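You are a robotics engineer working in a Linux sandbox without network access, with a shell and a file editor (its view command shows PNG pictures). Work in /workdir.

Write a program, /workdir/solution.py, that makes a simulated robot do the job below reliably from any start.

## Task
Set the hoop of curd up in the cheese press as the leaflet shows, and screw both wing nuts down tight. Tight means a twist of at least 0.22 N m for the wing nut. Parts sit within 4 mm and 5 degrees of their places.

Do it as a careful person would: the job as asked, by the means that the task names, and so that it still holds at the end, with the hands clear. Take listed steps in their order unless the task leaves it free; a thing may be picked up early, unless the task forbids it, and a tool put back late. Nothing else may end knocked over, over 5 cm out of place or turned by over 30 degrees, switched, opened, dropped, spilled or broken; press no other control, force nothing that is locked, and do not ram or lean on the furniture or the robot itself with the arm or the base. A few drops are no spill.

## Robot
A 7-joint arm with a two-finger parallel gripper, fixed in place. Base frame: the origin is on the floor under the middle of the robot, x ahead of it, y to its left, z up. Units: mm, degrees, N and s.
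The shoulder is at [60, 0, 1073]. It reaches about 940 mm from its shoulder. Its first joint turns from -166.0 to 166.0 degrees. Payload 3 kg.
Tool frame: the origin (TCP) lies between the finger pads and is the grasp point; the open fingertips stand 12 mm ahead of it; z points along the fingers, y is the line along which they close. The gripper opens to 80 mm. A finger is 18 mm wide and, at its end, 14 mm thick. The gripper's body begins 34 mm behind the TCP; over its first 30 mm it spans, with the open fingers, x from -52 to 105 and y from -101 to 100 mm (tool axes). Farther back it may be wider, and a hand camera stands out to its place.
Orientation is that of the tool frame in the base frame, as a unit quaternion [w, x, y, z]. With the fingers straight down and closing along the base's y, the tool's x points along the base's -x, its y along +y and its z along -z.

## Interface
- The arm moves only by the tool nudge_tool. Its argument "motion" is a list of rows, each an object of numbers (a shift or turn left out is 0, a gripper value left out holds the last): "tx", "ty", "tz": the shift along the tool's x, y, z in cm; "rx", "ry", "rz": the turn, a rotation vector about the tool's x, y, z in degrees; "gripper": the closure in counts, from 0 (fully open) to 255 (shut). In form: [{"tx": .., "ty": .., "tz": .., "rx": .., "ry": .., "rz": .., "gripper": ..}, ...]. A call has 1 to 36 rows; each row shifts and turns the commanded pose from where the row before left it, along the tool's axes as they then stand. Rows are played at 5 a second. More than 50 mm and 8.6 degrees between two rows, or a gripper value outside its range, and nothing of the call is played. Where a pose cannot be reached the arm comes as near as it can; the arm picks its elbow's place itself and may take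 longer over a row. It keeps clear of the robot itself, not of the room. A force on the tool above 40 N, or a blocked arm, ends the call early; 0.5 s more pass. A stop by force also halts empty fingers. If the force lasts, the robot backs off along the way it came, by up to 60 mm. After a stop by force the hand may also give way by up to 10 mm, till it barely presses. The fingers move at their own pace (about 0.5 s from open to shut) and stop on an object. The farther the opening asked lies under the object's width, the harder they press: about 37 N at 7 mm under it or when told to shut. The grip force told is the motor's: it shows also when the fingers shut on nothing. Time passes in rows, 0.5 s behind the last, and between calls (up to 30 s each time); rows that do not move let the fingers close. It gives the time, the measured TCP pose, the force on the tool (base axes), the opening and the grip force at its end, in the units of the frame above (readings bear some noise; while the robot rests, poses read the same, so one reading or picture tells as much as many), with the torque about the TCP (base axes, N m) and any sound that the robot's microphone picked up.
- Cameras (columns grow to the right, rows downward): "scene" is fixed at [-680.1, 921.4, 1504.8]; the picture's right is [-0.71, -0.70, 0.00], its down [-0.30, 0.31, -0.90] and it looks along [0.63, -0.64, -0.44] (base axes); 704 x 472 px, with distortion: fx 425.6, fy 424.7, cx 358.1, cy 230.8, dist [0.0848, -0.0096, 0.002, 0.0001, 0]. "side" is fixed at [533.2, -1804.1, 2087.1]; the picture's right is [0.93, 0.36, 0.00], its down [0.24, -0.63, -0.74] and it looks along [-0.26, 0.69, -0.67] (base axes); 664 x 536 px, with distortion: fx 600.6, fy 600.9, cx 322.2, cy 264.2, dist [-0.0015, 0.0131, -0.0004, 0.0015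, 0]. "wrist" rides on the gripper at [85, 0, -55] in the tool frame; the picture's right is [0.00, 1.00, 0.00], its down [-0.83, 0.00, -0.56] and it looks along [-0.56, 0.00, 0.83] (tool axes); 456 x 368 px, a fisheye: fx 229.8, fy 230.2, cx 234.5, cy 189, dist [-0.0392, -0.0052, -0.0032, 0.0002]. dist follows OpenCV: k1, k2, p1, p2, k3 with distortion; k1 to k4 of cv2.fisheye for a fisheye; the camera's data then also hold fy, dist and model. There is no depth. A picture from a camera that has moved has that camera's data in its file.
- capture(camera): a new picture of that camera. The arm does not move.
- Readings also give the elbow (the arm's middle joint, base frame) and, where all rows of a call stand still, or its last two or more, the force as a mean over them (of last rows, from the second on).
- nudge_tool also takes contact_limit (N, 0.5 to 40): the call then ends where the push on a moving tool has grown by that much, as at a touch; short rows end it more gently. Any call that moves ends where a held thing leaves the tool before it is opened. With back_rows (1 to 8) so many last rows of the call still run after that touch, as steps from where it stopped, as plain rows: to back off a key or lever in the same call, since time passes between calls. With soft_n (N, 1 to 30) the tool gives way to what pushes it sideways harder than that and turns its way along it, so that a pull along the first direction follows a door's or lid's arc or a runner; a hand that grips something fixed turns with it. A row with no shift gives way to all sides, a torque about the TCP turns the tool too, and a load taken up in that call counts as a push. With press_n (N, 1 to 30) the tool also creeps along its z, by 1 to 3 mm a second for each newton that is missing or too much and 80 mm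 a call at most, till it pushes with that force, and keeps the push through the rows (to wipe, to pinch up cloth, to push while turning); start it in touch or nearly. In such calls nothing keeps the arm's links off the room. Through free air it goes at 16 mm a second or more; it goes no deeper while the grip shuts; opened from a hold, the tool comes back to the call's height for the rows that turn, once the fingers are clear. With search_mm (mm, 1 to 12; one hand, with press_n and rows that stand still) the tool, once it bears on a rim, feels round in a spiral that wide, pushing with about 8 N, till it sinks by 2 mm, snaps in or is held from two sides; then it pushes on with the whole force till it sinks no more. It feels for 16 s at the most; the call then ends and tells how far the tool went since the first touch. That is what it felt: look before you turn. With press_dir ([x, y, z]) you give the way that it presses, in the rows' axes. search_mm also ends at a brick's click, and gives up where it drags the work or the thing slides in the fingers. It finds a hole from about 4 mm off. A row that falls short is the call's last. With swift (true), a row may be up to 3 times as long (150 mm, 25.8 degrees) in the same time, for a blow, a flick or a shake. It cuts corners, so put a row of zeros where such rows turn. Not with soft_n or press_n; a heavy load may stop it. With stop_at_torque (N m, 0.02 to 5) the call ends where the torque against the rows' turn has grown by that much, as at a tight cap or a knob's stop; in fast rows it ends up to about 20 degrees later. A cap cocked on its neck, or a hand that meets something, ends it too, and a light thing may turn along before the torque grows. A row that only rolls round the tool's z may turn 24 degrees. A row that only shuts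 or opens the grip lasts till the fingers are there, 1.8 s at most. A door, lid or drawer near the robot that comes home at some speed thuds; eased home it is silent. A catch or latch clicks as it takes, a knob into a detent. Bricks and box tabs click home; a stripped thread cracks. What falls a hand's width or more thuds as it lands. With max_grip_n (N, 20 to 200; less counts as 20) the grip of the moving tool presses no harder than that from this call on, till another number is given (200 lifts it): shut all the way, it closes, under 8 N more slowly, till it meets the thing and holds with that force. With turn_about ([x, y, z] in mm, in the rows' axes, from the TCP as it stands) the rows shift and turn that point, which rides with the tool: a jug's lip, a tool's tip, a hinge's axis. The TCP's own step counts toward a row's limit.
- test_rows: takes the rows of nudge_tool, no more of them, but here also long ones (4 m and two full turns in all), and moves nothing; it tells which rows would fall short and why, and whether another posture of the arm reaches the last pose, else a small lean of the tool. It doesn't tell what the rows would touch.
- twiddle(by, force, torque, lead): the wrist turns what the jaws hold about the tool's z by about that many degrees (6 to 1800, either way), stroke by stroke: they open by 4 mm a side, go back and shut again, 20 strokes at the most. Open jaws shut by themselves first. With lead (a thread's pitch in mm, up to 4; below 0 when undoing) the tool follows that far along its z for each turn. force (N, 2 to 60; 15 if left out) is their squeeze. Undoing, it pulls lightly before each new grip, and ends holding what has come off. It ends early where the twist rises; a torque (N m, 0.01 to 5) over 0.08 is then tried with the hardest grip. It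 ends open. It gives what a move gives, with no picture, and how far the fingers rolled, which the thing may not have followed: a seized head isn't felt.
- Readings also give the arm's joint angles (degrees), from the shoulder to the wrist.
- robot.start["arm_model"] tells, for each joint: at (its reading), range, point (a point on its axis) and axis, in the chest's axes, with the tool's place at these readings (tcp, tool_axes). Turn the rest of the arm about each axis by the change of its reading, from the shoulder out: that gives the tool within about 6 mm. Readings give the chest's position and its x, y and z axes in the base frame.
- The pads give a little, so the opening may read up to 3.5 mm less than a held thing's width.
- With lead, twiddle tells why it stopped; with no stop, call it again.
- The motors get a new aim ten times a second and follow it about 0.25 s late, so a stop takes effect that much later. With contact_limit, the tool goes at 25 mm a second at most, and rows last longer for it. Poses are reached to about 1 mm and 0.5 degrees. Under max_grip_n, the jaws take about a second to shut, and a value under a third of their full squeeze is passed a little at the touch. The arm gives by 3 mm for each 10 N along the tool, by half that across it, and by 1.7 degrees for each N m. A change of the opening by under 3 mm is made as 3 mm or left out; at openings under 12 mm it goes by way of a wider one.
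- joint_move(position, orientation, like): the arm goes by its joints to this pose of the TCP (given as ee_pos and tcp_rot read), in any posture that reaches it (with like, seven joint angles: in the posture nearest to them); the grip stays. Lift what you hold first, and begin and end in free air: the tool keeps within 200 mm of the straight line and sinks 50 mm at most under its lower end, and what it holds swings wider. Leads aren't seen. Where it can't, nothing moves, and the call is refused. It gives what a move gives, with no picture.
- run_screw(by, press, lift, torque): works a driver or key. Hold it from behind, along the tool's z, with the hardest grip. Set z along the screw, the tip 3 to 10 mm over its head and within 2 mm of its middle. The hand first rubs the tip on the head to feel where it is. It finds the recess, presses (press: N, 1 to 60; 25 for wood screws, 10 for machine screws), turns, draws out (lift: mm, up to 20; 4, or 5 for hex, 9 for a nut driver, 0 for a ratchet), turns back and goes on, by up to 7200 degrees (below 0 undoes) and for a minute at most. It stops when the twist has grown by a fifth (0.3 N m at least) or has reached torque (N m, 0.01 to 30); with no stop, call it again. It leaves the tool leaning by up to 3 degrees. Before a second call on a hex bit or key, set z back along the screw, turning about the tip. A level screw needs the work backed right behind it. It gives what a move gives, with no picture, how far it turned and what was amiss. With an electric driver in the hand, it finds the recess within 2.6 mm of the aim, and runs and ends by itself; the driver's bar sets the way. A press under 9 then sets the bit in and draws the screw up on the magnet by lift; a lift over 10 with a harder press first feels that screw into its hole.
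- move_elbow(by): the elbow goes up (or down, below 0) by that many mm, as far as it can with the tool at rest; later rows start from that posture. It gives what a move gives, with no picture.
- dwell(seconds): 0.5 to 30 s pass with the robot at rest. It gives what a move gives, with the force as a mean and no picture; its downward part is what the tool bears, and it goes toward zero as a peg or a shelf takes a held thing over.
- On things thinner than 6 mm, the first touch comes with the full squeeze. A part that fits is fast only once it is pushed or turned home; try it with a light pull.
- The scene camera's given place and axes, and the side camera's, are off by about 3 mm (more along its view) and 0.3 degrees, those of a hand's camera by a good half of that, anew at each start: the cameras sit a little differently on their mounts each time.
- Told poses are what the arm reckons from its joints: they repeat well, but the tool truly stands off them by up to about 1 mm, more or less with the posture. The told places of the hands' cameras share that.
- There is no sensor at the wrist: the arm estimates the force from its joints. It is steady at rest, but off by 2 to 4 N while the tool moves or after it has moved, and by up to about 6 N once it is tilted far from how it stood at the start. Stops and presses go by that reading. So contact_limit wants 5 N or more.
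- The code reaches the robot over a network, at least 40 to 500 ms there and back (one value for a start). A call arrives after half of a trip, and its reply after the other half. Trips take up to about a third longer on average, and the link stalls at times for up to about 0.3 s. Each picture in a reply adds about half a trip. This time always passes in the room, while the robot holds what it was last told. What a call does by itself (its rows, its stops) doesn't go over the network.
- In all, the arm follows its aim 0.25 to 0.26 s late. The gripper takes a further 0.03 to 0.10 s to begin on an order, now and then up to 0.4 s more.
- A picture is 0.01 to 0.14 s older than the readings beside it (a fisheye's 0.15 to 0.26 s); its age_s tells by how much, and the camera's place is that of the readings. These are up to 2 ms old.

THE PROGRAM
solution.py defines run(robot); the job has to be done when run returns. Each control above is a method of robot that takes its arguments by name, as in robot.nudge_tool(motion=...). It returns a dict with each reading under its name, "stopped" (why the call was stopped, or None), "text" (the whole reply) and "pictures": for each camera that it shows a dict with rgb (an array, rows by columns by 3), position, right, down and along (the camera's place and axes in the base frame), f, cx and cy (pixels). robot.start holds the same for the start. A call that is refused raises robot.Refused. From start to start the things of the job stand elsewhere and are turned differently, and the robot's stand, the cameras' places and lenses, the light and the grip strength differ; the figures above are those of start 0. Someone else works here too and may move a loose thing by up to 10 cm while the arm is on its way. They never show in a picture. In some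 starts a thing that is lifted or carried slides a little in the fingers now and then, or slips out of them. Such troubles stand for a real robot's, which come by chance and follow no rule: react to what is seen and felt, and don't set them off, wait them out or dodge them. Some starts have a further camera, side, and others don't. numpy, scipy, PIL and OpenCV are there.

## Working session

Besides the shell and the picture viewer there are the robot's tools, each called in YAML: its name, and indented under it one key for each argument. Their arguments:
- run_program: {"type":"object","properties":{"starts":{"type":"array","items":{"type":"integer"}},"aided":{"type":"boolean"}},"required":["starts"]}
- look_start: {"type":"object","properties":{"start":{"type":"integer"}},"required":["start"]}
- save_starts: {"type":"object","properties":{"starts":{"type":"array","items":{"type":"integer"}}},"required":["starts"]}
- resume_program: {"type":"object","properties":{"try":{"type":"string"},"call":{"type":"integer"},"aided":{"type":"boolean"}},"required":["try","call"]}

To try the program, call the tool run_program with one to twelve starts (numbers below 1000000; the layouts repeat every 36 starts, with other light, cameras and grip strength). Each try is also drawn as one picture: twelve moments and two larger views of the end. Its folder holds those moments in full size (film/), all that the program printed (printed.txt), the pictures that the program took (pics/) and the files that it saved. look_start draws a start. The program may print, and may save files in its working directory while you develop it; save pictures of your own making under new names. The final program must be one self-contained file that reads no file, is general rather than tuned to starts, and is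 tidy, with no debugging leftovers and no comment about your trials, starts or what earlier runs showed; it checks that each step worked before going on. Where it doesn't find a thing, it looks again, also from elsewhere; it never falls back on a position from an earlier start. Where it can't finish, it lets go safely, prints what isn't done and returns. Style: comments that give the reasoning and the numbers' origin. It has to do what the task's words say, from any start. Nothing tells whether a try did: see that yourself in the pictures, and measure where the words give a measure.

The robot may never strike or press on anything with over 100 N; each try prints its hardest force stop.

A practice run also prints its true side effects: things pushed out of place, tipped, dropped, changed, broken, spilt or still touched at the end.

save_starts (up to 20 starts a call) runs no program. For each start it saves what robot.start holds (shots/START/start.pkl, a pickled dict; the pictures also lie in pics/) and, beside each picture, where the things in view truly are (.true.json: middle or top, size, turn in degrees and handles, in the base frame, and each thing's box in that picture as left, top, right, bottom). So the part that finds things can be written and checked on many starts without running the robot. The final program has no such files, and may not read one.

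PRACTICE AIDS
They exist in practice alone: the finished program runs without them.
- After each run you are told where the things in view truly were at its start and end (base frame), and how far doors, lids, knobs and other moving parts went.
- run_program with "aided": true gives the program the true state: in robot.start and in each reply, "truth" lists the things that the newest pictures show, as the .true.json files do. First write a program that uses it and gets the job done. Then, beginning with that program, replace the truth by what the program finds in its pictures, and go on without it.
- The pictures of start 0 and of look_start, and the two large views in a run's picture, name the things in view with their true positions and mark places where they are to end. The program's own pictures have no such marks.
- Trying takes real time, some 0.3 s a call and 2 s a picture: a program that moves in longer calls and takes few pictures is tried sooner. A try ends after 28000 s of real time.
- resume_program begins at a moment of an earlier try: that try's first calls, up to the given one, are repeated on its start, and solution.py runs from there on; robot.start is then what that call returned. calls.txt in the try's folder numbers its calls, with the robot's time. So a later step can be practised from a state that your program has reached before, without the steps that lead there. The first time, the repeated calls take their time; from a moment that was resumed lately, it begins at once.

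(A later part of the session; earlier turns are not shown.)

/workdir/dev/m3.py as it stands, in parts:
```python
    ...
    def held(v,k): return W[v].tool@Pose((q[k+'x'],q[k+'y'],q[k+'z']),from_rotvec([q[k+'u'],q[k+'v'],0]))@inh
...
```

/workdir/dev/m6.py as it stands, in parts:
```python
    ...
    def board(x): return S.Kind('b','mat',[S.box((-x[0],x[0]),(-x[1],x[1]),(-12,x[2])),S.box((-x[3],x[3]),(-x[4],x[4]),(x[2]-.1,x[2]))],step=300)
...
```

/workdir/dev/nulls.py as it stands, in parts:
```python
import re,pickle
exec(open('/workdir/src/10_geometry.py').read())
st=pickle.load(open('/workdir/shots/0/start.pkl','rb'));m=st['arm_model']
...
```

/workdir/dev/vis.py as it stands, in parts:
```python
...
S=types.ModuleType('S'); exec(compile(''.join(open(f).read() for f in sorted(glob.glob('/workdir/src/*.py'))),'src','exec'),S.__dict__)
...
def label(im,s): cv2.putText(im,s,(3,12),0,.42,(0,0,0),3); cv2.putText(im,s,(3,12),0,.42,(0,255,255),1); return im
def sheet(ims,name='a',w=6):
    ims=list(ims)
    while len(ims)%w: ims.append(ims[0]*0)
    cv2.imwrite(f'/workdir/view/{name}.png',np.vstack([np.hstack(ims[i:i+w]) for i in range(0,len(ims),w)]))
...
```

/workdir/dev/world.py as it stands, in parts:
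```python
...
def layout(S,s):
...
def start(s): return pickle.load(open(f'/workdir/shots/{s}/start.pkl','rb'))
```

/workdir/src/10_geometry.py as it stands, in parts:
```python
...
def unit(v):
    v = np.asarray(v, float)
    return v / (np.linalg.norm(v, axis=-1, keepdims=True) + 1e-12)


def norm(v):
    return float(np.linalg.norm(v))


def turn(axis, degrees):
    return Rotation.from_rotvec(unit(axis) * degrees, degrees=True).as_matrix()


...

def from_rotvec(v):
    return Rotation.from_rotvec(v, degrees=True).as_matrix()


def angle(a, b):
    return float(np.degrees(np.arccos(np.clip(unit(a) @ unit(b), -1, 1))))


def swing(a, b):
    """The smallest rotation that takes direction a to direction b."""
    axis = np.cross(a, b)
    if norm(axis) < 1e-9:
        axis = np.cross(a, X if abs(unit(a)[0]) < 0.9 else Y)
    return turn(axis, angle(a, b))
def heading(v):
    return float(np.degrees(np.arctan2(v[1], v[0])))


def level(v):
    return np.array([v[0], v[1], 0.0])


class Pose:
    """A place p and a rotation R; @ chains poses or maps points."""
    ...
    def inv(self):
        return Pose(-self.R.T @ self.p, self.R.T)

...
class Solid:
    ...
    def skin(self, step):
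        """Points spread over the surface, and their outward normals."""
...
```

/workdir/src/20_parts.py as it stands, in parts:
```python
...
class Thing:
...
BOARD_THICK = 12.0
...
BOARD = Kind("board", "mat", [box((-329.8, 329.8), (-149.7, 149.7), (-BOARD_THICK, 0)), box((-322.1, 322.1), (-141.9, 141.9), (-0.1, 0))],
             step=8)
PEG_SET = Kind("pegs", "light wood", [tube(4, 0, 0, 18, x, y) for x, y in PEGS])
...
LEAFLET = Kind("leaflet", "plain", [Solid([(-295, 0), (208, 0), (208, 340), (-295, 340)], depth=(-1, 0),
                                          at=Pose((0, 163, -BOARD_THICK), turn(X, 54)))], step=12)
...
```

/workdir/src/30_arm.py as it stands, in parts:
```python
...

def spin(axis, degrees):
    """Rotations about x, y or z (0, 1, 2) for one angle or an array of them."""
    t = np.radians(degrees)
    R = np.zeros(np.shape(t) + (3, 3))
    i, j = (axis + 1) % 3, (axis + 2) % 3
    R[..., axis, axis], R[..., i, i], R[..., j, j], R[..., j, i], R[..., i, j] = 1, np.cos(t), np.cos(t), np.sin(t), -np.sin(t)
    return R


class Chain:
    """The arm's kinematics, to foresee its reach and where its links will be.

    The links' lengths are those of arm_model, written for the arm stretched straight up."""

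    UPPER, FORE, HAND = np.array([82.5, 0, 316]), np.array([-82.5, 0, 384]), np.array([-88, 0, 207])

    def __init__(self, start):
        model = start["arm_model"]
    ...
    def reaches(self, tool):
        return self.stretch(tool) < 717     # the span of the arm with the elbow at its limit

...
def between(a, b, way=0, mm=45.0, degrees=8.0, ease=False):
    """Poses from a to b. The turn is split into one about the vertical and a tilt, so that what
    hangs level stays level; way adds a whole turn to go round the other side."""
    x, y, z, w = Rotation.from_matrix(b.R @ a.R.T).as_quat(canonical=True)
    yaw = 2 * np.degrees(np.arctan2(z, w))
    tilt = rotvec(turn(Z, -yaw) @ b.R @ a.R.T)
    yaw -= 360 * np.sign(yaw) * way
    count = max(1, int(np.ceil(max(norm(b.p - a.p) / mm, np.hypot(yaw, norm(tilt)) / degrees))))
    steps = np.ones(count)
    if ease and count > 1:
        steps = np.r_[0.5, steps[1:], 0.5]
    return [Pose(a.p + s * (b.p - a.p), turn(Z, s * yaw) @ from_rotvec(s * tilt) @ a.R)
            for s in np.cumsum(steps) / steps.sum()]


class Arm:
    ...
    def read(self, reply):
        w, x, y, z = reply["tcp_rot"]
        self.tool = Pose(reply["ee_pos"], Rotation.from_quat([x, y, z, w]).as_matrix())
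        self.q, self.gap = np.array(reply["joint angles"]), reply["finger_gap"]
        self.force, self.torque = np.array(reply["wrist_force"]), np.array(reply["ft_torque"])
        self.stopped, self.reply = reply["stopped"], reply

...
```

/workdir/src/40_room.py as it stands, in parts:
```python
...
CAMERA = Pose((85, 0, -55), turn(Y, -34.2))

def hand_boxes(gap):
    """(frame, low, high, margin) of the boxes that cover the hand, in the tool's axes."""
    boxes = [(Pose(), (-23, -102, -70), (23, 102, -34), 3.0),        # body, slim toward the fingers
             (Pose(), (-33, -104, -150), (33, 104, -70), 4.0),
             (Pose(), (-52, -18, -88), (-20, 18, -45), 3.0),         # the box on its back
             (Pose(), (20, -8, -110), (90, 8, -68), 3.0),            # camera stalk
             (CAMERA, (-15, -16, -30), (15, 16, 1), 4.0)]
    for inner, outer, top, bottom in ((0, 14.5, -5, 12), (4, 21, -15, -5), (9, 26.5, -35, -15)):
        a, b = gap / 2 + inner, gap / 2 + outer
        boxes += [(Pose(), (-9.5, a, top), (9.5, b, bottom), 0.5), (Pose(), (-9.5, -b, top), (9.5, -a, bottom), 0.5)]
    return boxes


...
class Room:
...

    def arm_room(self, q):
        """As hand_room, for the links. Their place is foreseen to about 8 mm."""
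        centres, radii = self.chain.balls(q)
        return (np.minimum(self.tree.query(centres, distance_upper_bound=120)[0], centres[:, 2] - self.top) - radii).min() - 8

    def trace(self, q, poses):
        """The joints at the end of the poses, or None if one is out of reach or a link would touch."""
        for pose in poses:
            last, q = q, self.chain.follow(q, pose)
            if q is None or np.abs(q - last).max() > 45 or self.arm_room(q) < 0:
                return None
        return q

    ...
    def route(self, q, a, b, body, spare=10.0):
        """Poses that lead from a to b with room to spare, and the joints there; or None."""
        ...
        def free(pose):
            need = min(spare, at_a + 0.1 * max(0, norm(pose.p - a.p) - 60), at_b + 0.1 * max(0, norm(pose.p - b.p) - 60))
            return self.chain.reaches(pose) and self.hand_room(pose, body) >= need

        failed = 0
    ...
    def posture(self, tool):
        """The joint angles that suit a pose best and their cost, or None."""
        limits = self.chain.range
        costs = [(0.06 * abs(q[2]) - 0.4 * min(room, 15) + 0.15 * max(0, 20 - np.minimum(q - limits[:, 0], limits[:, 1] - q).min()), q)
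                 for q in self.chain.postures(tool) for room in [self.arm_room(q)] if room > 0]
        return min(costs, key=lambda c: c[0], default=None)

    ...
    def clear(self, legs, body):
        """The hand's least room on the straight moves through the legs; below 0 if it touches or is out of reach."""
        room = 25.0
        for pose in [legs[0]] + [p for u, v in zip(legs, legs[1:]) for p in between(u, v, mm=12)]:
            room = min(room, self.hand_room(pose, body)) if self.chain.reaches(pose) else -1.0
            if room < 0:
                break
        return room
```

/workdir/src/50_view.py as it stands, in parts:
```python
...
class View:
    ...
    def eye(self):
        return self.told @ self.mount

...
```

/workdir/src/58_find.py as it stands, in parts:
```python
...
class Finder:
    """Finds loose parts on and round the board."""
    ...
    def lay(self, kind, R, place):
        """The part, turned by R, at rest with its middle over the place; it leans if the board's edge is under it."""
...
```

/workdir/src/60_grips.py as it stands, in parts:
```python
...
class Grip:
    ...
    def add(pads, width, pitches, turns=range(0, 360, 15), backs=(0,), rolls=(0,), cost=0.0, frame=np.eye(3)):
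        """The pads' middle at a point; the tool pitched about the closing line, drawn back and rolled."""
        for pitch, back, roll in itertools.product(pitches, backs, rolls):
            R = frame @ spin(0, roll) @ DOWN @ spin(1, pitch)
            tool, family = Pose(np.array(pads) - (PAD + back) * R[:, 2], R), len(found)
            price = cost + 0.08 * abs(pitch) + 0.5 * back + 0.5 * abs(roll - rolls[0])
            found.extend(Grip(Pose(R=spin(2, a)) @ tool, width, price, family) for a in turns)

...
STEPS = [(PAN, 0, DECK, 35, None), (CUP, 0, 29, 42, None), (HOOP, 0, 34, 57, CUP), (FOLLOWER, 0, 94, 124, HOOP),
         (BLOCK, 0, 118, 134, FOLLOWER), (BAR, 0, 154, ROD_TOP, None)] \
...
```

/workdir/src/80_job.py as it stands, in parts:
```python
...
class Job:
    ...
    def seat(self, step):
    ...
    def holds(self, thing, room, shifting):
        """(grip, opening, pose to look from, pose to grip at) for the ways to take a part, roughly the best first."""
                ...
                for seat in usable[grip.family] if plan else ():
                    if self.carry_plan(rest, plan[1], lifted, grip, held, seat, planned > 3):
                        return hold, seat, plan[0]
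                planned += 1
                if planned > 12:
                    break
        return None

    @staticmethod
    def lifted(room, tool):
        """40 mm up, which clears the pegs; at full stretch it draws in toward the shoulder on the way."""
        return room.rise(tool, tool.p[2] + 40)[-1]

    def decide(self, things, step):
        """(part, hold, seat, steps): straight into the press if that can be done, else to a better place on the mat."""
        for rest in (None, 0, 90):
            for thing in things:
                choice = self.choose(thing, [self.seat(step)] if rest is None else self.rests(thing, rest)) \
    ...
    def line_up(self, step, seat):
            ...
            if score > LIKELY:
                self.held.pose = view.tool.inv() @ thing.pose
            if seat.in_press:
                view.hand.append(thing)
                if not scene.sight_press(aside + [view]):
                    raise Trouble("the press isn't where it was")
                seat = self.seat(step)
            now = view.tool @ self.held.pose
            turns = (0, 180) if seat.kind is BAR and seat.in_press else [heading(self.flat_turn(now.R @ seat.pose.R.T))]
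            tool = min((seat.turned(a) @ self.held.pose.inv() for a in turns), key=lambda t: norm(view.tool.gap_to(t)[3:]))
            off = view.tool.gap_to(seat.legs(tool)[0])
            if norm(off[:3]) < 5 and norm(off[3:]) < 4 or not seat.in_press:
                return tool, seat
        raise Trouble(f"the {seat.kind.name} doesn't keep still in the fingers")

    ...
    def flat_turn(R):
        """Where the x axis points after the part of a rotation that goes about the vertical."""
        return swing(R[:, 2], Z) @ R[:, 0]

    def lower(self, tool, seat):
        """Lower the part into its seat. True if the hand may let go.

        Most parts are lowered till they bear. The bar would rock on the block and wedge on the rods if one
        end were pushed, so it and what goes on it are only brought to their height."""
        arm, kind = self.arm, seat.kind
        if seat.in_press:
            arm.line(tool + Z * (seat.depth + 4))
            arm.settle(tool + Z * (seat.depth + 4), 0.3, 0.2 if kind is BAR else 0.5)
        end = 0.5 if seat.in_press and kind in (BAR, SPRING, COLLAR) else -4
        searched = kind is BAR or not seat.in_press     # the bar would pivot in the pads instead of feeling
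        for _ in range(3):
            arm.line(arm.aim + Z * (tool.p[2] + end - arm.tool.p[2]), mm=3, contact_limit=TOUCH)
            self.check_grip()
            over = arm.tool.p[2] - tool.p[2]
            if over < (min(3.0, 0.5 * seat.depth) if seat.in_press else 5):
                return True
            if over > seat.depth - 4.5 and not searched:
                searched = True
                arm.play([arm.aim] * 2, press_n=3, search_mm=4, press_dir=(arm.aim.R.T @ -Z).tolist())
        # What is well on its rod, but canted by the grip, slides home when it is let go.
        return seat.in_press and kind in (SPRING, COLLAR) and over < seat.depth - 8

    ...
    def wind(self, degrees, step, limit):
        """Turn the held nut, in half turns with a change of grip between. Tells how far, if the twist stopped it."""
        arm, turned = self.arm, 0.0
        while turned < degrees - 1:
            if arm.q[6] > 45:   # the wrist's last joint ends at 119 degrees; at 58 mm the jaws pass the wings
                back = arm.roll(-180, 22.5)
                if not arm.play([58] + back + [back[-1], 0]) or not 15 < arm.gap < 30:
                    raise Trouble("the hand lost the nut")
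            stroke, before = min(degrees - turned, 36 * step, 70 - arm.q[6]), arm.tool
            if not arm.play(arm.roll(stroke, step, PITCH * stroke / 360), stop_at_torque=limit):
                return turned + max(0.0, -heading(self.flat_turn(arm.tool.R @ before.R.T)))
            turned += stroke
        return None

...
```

```bash
cd /workdir && python3 - <<'EOF'
p='src/40_room.py'; s=open(p).read()
a=s.index('def hand_boxes('); b=s.index('    def arm_room(')
s=s[:a]+'''# (frame, low, high, margin) of the boxes that cover the hand, in the tool's axes. It is the same to both sides.
HAND = [(Pose(), (-23, -102, -70), (23, 102, -34), 3.0),        # body, slim toward the fingers
        (Pose(), (-33, -104, -150), (33, 104, -70), 4.0),
        (Pose(), (-52, -18, -88), (-20, 18, -45), 3.0),         # the box on its back
        (Pose(), (20, -8, -110), (90, 8, -68), 3.0),            # camera stalk
        (CAMERA, (-15, -16, -30), (15, 16, 1), 4.0)]
FINGER_STEPS = [(0, 14.5, -5, 12), (4, 21, -15, -5), (9, 26.5, -35, -15)]    # y from the pad's face, and z
AMPLE = 16.0    # more room than this isn't told apart


class Body:
    """The hand at one opening, with what it holds."""

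    def __init__(self, gap, held=None):
        self.frames, self.centres, self.halves, self.margins, self.corners = self.boxes(round(gap))
        self.load = None if held is None else held.pose @ held.kind.skin[::3]
        self.low, self.high = self.corners.min((0, 1)) - AMPLE, self.corners.max((0, 1)) + AMPLE

    @staticmethod
    @functools.cache
    def boxes(gap):
        boxes = HAND + [(Pose(), (-9.5, gap / 2 + inner, top), (9.5, gap / 2 + outer, bottom), 0.5)
                        for inner, outer, top, bottom in FINGER_STEPS]
        frames = np.float32([frame.R.T for frame, *_ in boxes])
        centres = np.float32([frame.R.T @ frame.p + np.add(low, high) / 2 for frame, low, high, _ in boxes])
        halves = np.float32([np.subtract(high, low) / 2 for _, low, high, _ in boxes])
        corners = np.array([frame @ list(itertools.product(*zip(low, high))) for frame, low, high, _ in boxes])
        return frames, centres[..., None], halves[..., None], np.array([b[3] for b in boxes]), \\
            np.hstack([corners, corners * [1, -1, 1]])


class Room:
    """What the arm has to keep clear of, as a cloud of points over a table and a board."""

    def __init__(self, chain, board, things):
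        self.chain, self.to_board, self.top = chain, board.pose.inv(), board.pose.p[2]
        rim = BOARD.skin[(BOARD.skin[:, 2] == 0) & (BOARD.normals[:, 2] == 0)]
        cloud = np.vstack([board.pose @ np.vstack([rim, PEG_SET.skin, LEAFLET.skin])] + [t.pose @ t.kind.skin for t in things])
        self.tree, self.cloud = cKDTree(cloud), np.float32(cloud.T, order="C")

    def floor(self, points):
        """Height of the board or the table under the points."""
        q = self.to_board @ points
        return self.top - BOARD_THICK * ((np.abs(q[..., 0]) > 330) | (np.abs(q[..., 1]) > 150))

    def hand_room(self, tool, body):
        """Least distance from the hand and its load to anything, less each piece's margin."""
        corners = tool @ body.corners
        room = min(AMPLE, ((corners[..., 2] - self.floor(corners)).min(1) - body.margins).min())
        x, y, z = np.float32(tool.R.T) @ self.cloud - np.float32(tool.R.T @ tool.p)[:, None]
        near = np.flatnonzero((z < body.high[2]) & (np.abs(y) < body.high[1]) & (x > body.low[0]) & (x < body.high[0]))
        if len(near) and room > 0:
            out = np.abs(body.frames @ np.array([x[near], np.abs(y[near]), z[near]]) - body.centres) - body.halves
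            distance = np.sqrt((np.maximum(out, 0) ** 2).sum(1)) + np.minimum(out.max(1), 0)
            room = min(room, (distance.min(1) - body.margins).min())
        if body.load is not None and room > -3:
            load = tool @ body.load
            room = min(room, (load[:, 2] - self.floor(load)).min(),
                       self.tree.query(load, distance_upper_bound=AMPLE + 3)[0].min() - 3)
        return room

'''+s[b:]
s=s.replace("        room = 25.0\n","        room = AMPLE\n")
s=s.replace('''            return self.chain.reaches(pose) and self.hand_room(pose, body) >= need
''','''            if norm((pose.p - a.p)[:2]) > 1:    # what is in touch at the start may only rise
                need = max(need, 0)
            return self.chain.reaches(pose) and self.hand_room(pose, body) >= need
''')
open(p,'w').write(s)
p='src/30_arm.py'; s=open(p).read()
s=s.replace('''    x, y, z, w = Rotation.from_matrix(b.R @ a.R.T).as_quat(canonical=True)
    yaw = 2 * np.degrees(np.arctan2(z, w))
    tilt = rotvec(turn(Z, -yaw) @ b.R @ a.R.T)
''','''    yaw = twist(b.R @ a.R.T)
    tilt = rotvec(spin(2, -yaw) @ b.R @ a.R.T)
''').replace("turn(Z, s * yaw) @ from_rotvec(s * tilt)","spin(2, s * yaw) @ from_rotvec(s * tilt)")
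a=s.index('def spin('); b=s.index('class Chain')
spin=s[a:b]; s=s[:a]+s[b:]
open(p,'w').write(s)
p='src/10_geometry.py'; s=open(p).read()
a=s.index('def turn('); b=s.index('def angle(')
s=s[:a]+'''def from_rotvec(v):
    return cv2.Rodrigues(np.radians(v))[0]


def rotvec(R):
    return np.degrees(cv2.Rodrigues(np.ascontiguousarray(R))[0].ravel())


def turn(axis, degrees):
    return from_rotvec(unit(axis) * degrees)


'''+spin+'''def twist(R):
    """How far a rotation turns about the vertical, apart from its tilt."""
    return float(np.degrees(np.arctan2(R[1, 0] - R[0, 1], R[0, 0] + R[1, 1])))


'''+s[b:]
open(p,'w').write(s)
p='src/80_job.py'; s=open(p).read()
a=s.index('    @staticmethod\n    def flat_turn'); b=s.index('    def lower(')
s=s[:a]+s[b:]
s=s.replace("heading(self.flat_turn(now.R @ seat.pose.R.T))","twist(now.R @ seat.pose.R.T)").replace("-heading(self.flat_turn(arm.tool.R @ before.R.T))","-twist(arm.tool.R @ before.R.T)")
open(p,'w').write(s)
EOF
cd dev; python3 - <<'EOF'
from vis import *
R=S.Rotation.random(2000,random_state=1).as_matrix()
print(max(np.abs(S.from_rotvec(S.rotvec(r))-r).max() for r in R), np.abs(S.from_rotvec(S.rotvec(S.spin(2,180.)))-S.spin(2,180.)).max(), S.rotvec(S.spin(0,1e-4)), S.rotvec(S.spin(0,1e-3)),S.rotvec(S.spin(0,179.9999)))
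e=[]
for r in R[:200]:
    x,y,z,w=S.Rotation.from_matrix(r).as_quat(canonical=True); e.append(abs(2*np.degrees(np.arctan2(z,w))-S.twist(r)))
print(max(e))
EOF
python3 -m cProfile -s tottime fake.py 3 2>&1 | head -14 | cut -c1-150
```

```text
8.975986620640697e-12 0.0 [0. 0. 0.] [0. 0. 0.] [180.   0.   0.]
1.0658141036401503e-13
         636037 function calls (621368 primitive calls) in 0.502 seconds

   Ordered by: internal time

   ncalls  tottime  percall  cumtime  percall filename:lineno(function)
    64/61    0.036    0.001    0.038    0.001 {built-in method _imp.create_dynamic}
      363    0.032    0.000    0.032    0.000 {built-in method marshal.loads}
       43    0.032    0.001    0.032    0.001 {built-in method builtins.compile}
     1491    0.024    0.000    0.034    0.000 _index_tricks_impl.py:344(__getitem__)
       29    0.015    0.001    0.081    0.003 src:145(skin)
    64/26    0.010    0.000    0.220    0.008 {built-in method _imp.exec_dynamic}
     1596    0.009    0.000    0.014    0.000 function_base.py:26(linspace)
     1854    0.009    0.000    0.015    0.000 _docscrape.py:67(read_to_condition)
  697/111    0.007    0.000    0.019    0.000 _parser.py:511(_parse)
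```

```bash
cd /workdir/dev; python3 fake.py 3 2>&1 | tail -8
```

```text
  File "/workdir/dev/fake.py", line 29, in begin
    assert len(sc.overview())==3; sc.loose=[t for t in P if t is not sc.base]
               ~~~~~~~~~~~^^
  File "src", line 1244, in overview
  File "src", line 1235, in look_from
  File "src", line 1225, in room
  File "src", line 515, in __init__
TypeError: function takes at most 1 argument (2 given)
```

```bash
cd /workdir && sed -i 's/np.float32(cloud.T, order="C")/np.ascontiguousarray(cloud.T, np.float32)/' src/40_room.py && cd dev && export OMP_NUM_THREADS=1 OPENBLAS_NUM_THREADS=1 && (timeout 560 python3 fake.py $(seq 0 2 35) > /tmp/f0.txt 2>&1 & timeout 560 python3 fake.py $(seq 1 2 35) > /tmp/f1.txt 2>&1; wait); cat /tmp/f0.txt /tmp/f1.txt | cut -c1-220
```

```text
0 ok sim468 cpu10 spri:20/20
2 ok sim505 cpu14 foll>MAT:44/50 JM
4 ok sim526 cpu21 JM JM JM JM hoop:10/10[6s] hoop:0/0[6s] JM JM JM JM JM
6 ok sim507 cpu21 foll:30/40 foll:29/40 foll:30/40 JM JM JM JM JM
8 ok sim485 cpu6 JM JM JM JM
10 ok sim480 cpu15 spri_L:15/90 JM
12 ok sim464 cpu11 cup:0/0[3s] JM JM spri:20/20
14 ok sim465 cpu16 spri:30/30[11s] spri:30/30
16 ok sim499 cpu40 JM JM spri_L:10/80[10s] spri_L:10/80[6s] JM
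18 ok sim487 cpu11 JM
spring: no way to grip the spring
20 FAILED sim177 cpu14 spri:0/0[4s]
22 ok sim491 cpu14 spri_L:0/90[3s]
wing nut: no way to grip the wing nut
24 FAILED sim343 cpu10 JM cup:0/0[3s]
26 ok sim467 cpu13 cup:0/0[3s] foll:20/20 JM JM
28 ok sim467 cpu7 JM
30 ok sim501 cpu12 foll:50/50 JM nut:20/20 JM JM JM
32 ok sim474 cpu10 spri_L:0/90[3s]
34 ok sim476 cpu23 spri_L:10/80[8s] spri_L:10/80[5s] nut:30/30
1 ok sim469 cpu10 foll:40/40 foll:50/50 spri:20/20
spring: no way to grip the spring
3 FAILED sim182 cpu8 
5 ok sim460 cpu14 cup:0/0[3s] spri:20/20
7 ok sim465 cpu12 cup:0/0[3s] JM spri:30/30 JM
9 ok sim479 cpu28 cup:0/0[3s] nut:0/0[6s] JM
wing nut: no way to grip the wing nut
11 FAILED sim391 cpu27 spri:40/40[18s] spri:40/40[4s] spri:30/30 JM JM JM
follower: the follower isn't where it was seen
13 FAILED sim130 cpu9 foll:25/40 foll:24/40 foll:25/40 foll:24/40 foll:25/40 foll:24/40 foll:25/40
15 ok sim473 cpu13 spri:20/20 JM JM JM
17 ok sim473 cpu11 JM nut:21/21
19 ok sim486 cpu21 cup:0/0[3s] JM spri_L:0/90[3s] JM
wing nut: no way to grip the wing nut
21 FAILED sim357 cpu28 cup:0/0[3s] spri_L:10/80[11s] spri_L:10/80[3s] coll:0/0[3s] JM
23 ok sim456 cpu11 cup:0/0[3s]
25 ok sim485 cpu7 JM
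spring: no way to grip the spring
27 FAILED sim183 cpu5 
29 ok sim497 cpu11 foll>MAT:45/50 JM spri:30/30 spri:20/20
follower: the follower isn't where it was seen
31 FAILED sim128 cpu6 foll:30/40 foll:38/40 JM foll:30/40 foll:38/40 JM foll:30/40 foll:38/40 JM foll:30/40
33 ok sim553 cpu29 JM bloc_L>MAT:30/60 bloc:0/0[7s] JM spri:13/13[7s] JM JM JM nut:30/30 JM
35 ok sim488 cpu8 foll:20/20 JM foll:20/20 JM nut:30/30
```

```bash
cd /workdir/dev; cat > t4.py <<'EOF'
from vis import *
ims=[]
for n in map(int,sys.argv[1:]):
    b,P=world.layout(S,n); im=np.full((330,600,3),255,np.uint8); B=b.pose.inv()
    def uv(p): q=B@p; return np.c_[(q[...,0]+200)*1.0,(190+25-q[...,1]*1.0)*0.8].astype(np.int32)*1
    def uv(p): q=np.atleast_2d(B@p); return np.c_[(q[:,0]+100)*1.2,(200-q[:,1])*1.2*0.68].astype(np.int32)
    im=np.full((480,600,3),255,np.uint8)
    def uv(p): q=np.atleast_2d(B@p); return np.c_[(q[:,0]+100)*1.2,(200-q[:,1])*1.2].astype(np.int32)
    cv2.polylines(im,[uv(b.pose@np.array([(-330,-150,0),(330,-150,0),(330,150,0),(-330,150,0)]))],True,(0,0,0))
    cv2.polylines(im,[uv(b.pose@np.array([(-295,163,0),(208,163,0),(208,300,0)]))],False,(0,160,0))
    for u in uv(b.pose@S.PEG_SET.skin): cv2.circle(im,tuple(u),0,(0,140,255))
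    for t in P:
        c={S.SPRING:(0,0,255),S.NUT:(255,0,0),S.BASE:(30,60,120),S.COLLAR:(0,200,200)}.get(t.kind,(200,200,200))
        for u in uv(t.pose@t.kind.skin): cv2.circle(im,tuple(u),0,c)
        if t.kind in(S.SPRING,S.NUT): print(n,t.kind.name,(B@t.middle).round(),round(t.tilt),'dist',round(S.norm(S.level(t.middle-[60,0,0]))))
    sh=B@np.array([60,0,1073.]); label(im,f'{n} shoulder {sh.round()}'); ims.append(im)
sheet(ims,w=3)
EOF
python3 t4.py 3 20 27 11 21 24
```

```text
3 spring [143.  82.  15.] 0 dist 669
3 spring [274. -54.  15.] 0 dist 624
3 wing nut [ 299. -100.   12.] 0 dist 608
3 wing nut [215.  91.  12.] 0 dist 709
20 spring [105. 136.  15.] 0 dist 738
20 spring [321. -31.  15.] 0 dist 680
20 wing nut [361.  42.  -0.] 0 dist 762
20 wing nut [261.  -7.  12.] 0 dist 666
27 spring [274. 174.  -3.] 90 dist 843
27 spring [ 345. -106.    3.] 0 dist 685
27 wing nut [ 201. -100.   12.] 0 dist 582
27 wing nut [350. 124.  -0.] 0 dist 849
11 spring [153. 132.  15.] 0 dist 795
11 spring [363. 117.   3.] 0 dist 867
11 wing nut [210.  86.  12.] 0 dist 771
11 wing nut [356. -82.  -2.] 90 dist 699
21 spring [ 273. -178.   -3.] 90 dist 464
21 spring [251. 135.  15.] 0 dist 721
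21 wing nut [246.  67.  12.] 0 dist 656
21 wing nut [357. -79.  -2.] 90 dist 593
24 spring [ 231. -145.   15.] 0 dist 547
24 spring [210. 128.  15.] 0 dist 765
24 wing nut [ 200. -100.   12.] 0 dist 563
24 wing nut [350. -65.  -2.] 90 dist 686
```

View /workdir/view/a.png

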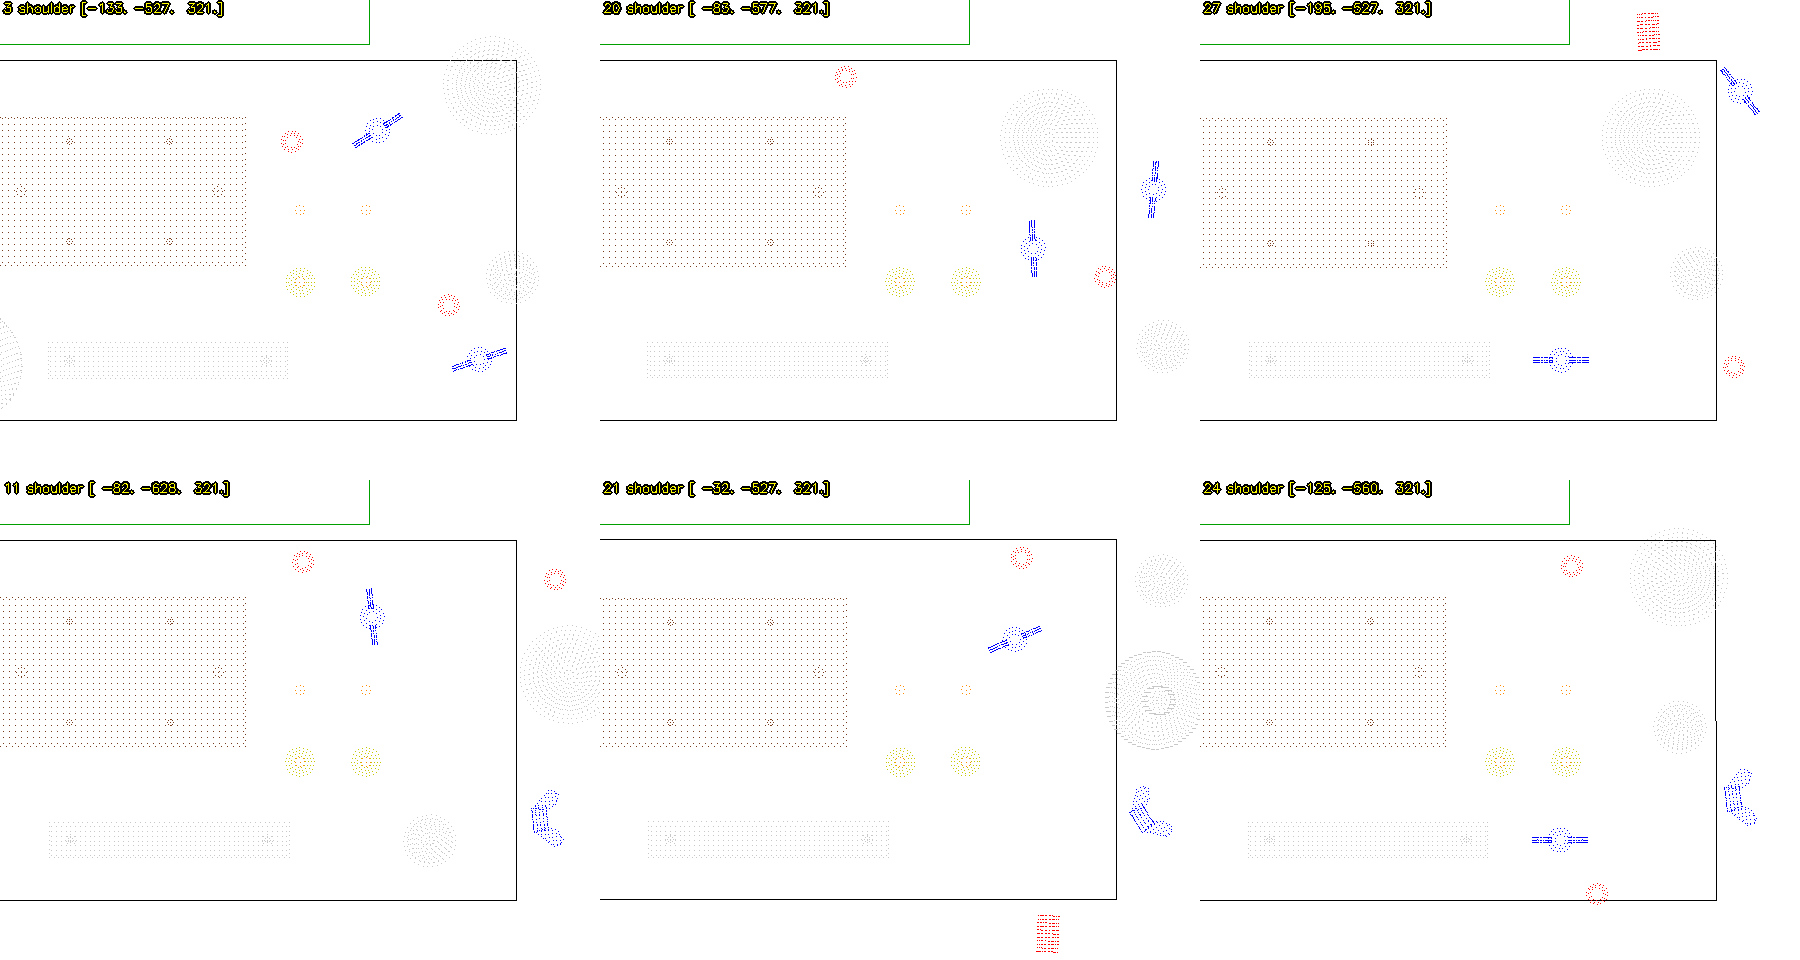

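```bash
cd /workdir/dev; cat > t5.py <<'EOF'
# why do grips fail?  t5.py layout kind x y
from vis import *
import collections
def setup(n,upto):
    class R: start=world.start(n)
    job=S.Job(R); sc=job.scene; b,P=world.layout(S,n); sc.board=b; sc.base=[t for t in P if t.kind is S.BASE][0]; sc.finder=S.Finder.__new__(S.Finder); sc.finder.board=b
    sc.loose=[t for t in P if t is not sc.base]
    for t in sc.loose:
        if t.kind is S.NUT and t.tilt>50: m=t.middle; Rr=t.pose.R@S.turn(S.Z,-15); t.pose=S.Pose(m-Rr@t.kind.middle,Rr)
        if t.tilt<1 or t.tilt>50: t.pose=sc.finder.lay(t.kind,t.pose.R if t.tilt>50 or t.kind in(S.NUT,S.BAR) else np.eye(3),t.middle).pose
    return job,sc,b
def build(job,upto,keep):
    sc=job.scene
    for st in S.STEPS[:upto]:
        t=[t for t in sc.loose if t.kind is st[0] and t is not keep][0]; sc.loose.remove(t); sc.stack.append(S.Thing(st[0],job.seat(st).pose))
if __name__=='__main__':
  for n,kind,xy,upto in [(3,S.SPRING,(143,82),7),(3,S.SPRING,(143,82),0),(20,S.SPRING,(105,136),7),(20,S.SPRING,(105,136),0),(27,S.SPRING,(274,174),7),(11,S.NUT,(356,-82),11),(21,S.NUT,(357,-79),11)]:
    job,sc,b=setup(n,upto); t=min((t for t in sc.loose if t.kind is kind),key=lambda t:S.norm((b.pose.inv()@t.middle)[:2]-xy)); build(job,upto,t)
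    room,rest=sc.room(),sc.room(t); C=collections.Counter(); good=[]
    for grip,gap,before,tool in job.holds(t,room,True):
        lifted=job.lifted(rest,tool); d=b.pose.R.T@tool.axis; x=b.pose.R.T@tool.R[:,0]
        if rest.clear([tool,lifted],S.Body(grip.width))<0: C['lift']+=1; continue
        p=room.posture(tool)
        if not p: C['posture']+=1; continue
        back=room.trace(p[1],S.between(tool,before,mm=20))
        if back is None: C['back']+=1; continue
        hub=room.hub(before,S.Body(gap)); r=room.route(back,before,hub,S.Body(gap))
        if not r: C['route']+=1; continue
        C['ok']+=1; good.append(f'  cost{grip.cost:.1f} z{d.round(2)} x{x.round(2)} gap{gap} clear{room.clear([tool,before],S.Body(gap)):.1f} armroom{room.arm_room(p[1]):.0f} q{p[1].round()}')
    print(n,upto,dict(C)); print('\n'.join(good[:3]))
EOF
OMP_NUM_THREADS=1 python3 t5.py
```

```text
3 7 {'posture': 88, 'ok': 179, 'route': 9, 'lift': 10}
  cost0.8 z[-0.17  0.04 -0.98] x[-0.95  0.25  0.17] gap34.6 clear8.4 armroom3 q[-33.  80.  69.  91. -70.  66. 110.]
  cost1.8 z[-0.17  0.04 -0.98] x[-0.95  0.25  0.17] gap34.6 clear8.4 armroom3 q[-33.  80.  69.  91. -70.  66. 110.]
  cost1.6 z[-0.34  0.   -0.94] x[-0.94  0.    0.34] gap34.6 clear6.8 armroom6 q[-30.  80.  67.  84. -55.  68.  86.]
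3 0 {'posture': 224, 'ok': 241, 'route': 6}
  cost0.8 z[-0.17  0.04 -0.98] x[-0.95  0.25  0.17] gap34.6 clear8.4 armroom3 q[-33.  80.  69.  91. -70.  66. 110.]
  cost1.8 z[-0.17  0.04 -0.98] x[-0.95  0.25  0.17] gap34.6 clear8.4 armroom3 q[-33.  80.  69.  91. -70.  66. 110.]
  cost0.8 z[-0.15  0.09 -0.98] x[ 0.85 -0.49 -0.17] gap34.6 clear5.2 armroom4 q[-29.  69.  58.  94. -58.  53. -58.]
20 7 {'ok': 6, 'posture': 17, 'lift': 2}
  cost0.8 z[ 0.04 -0.17 -0.98] x[ 0.25 -0.95  0.17] gap34.6 clear2.9 armroom1 q[ 59.  77. -54.  59.  50.  75. -46.]
  cost1.8 z[ 0.04 -0.17 -0.98] x[ 0.25 -0.95  0.17] gap34.6 clear2.9 armroom1 q[ 59.  77. -54.  59.  50.  75. -46.]
  cost2.8 z[ 0.04 -0.17 -0.98] x[ 0.25 -0.95  0.17] gap34.6 clear3.7 armroom2 q[ 59.  77. -54.  58.  50.  75. -46.]
20 0 {'posture': 124, 'ok': 8}
  cost0.8 z[ 0.04 -0.17 -0.98] x[ 0.25 -0.95  0.17] gap34.6 clear8.4 armroom1 q[ 59.  77. -54.  59.  50.  75. -46.]
  cost1.8 z[ 0.04 -0.17 -0.98] x[ 0.25 -0.95  0.17] gap34.6 clear8.4 armroom1 q[ 59.  77. -54.  59.  50.  75. -46.]
  cost2.8 z[ 0.04 -0.17 -0.98] x[ 0.25 -0.95  0.17] gap34.6 clear8.4 armroom2 q[ 59.  77. -54.  58.  50.  75. -46.]
27 7 {'route': 3, 'posture': 1}

11 11 {}

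21 11 {}
```

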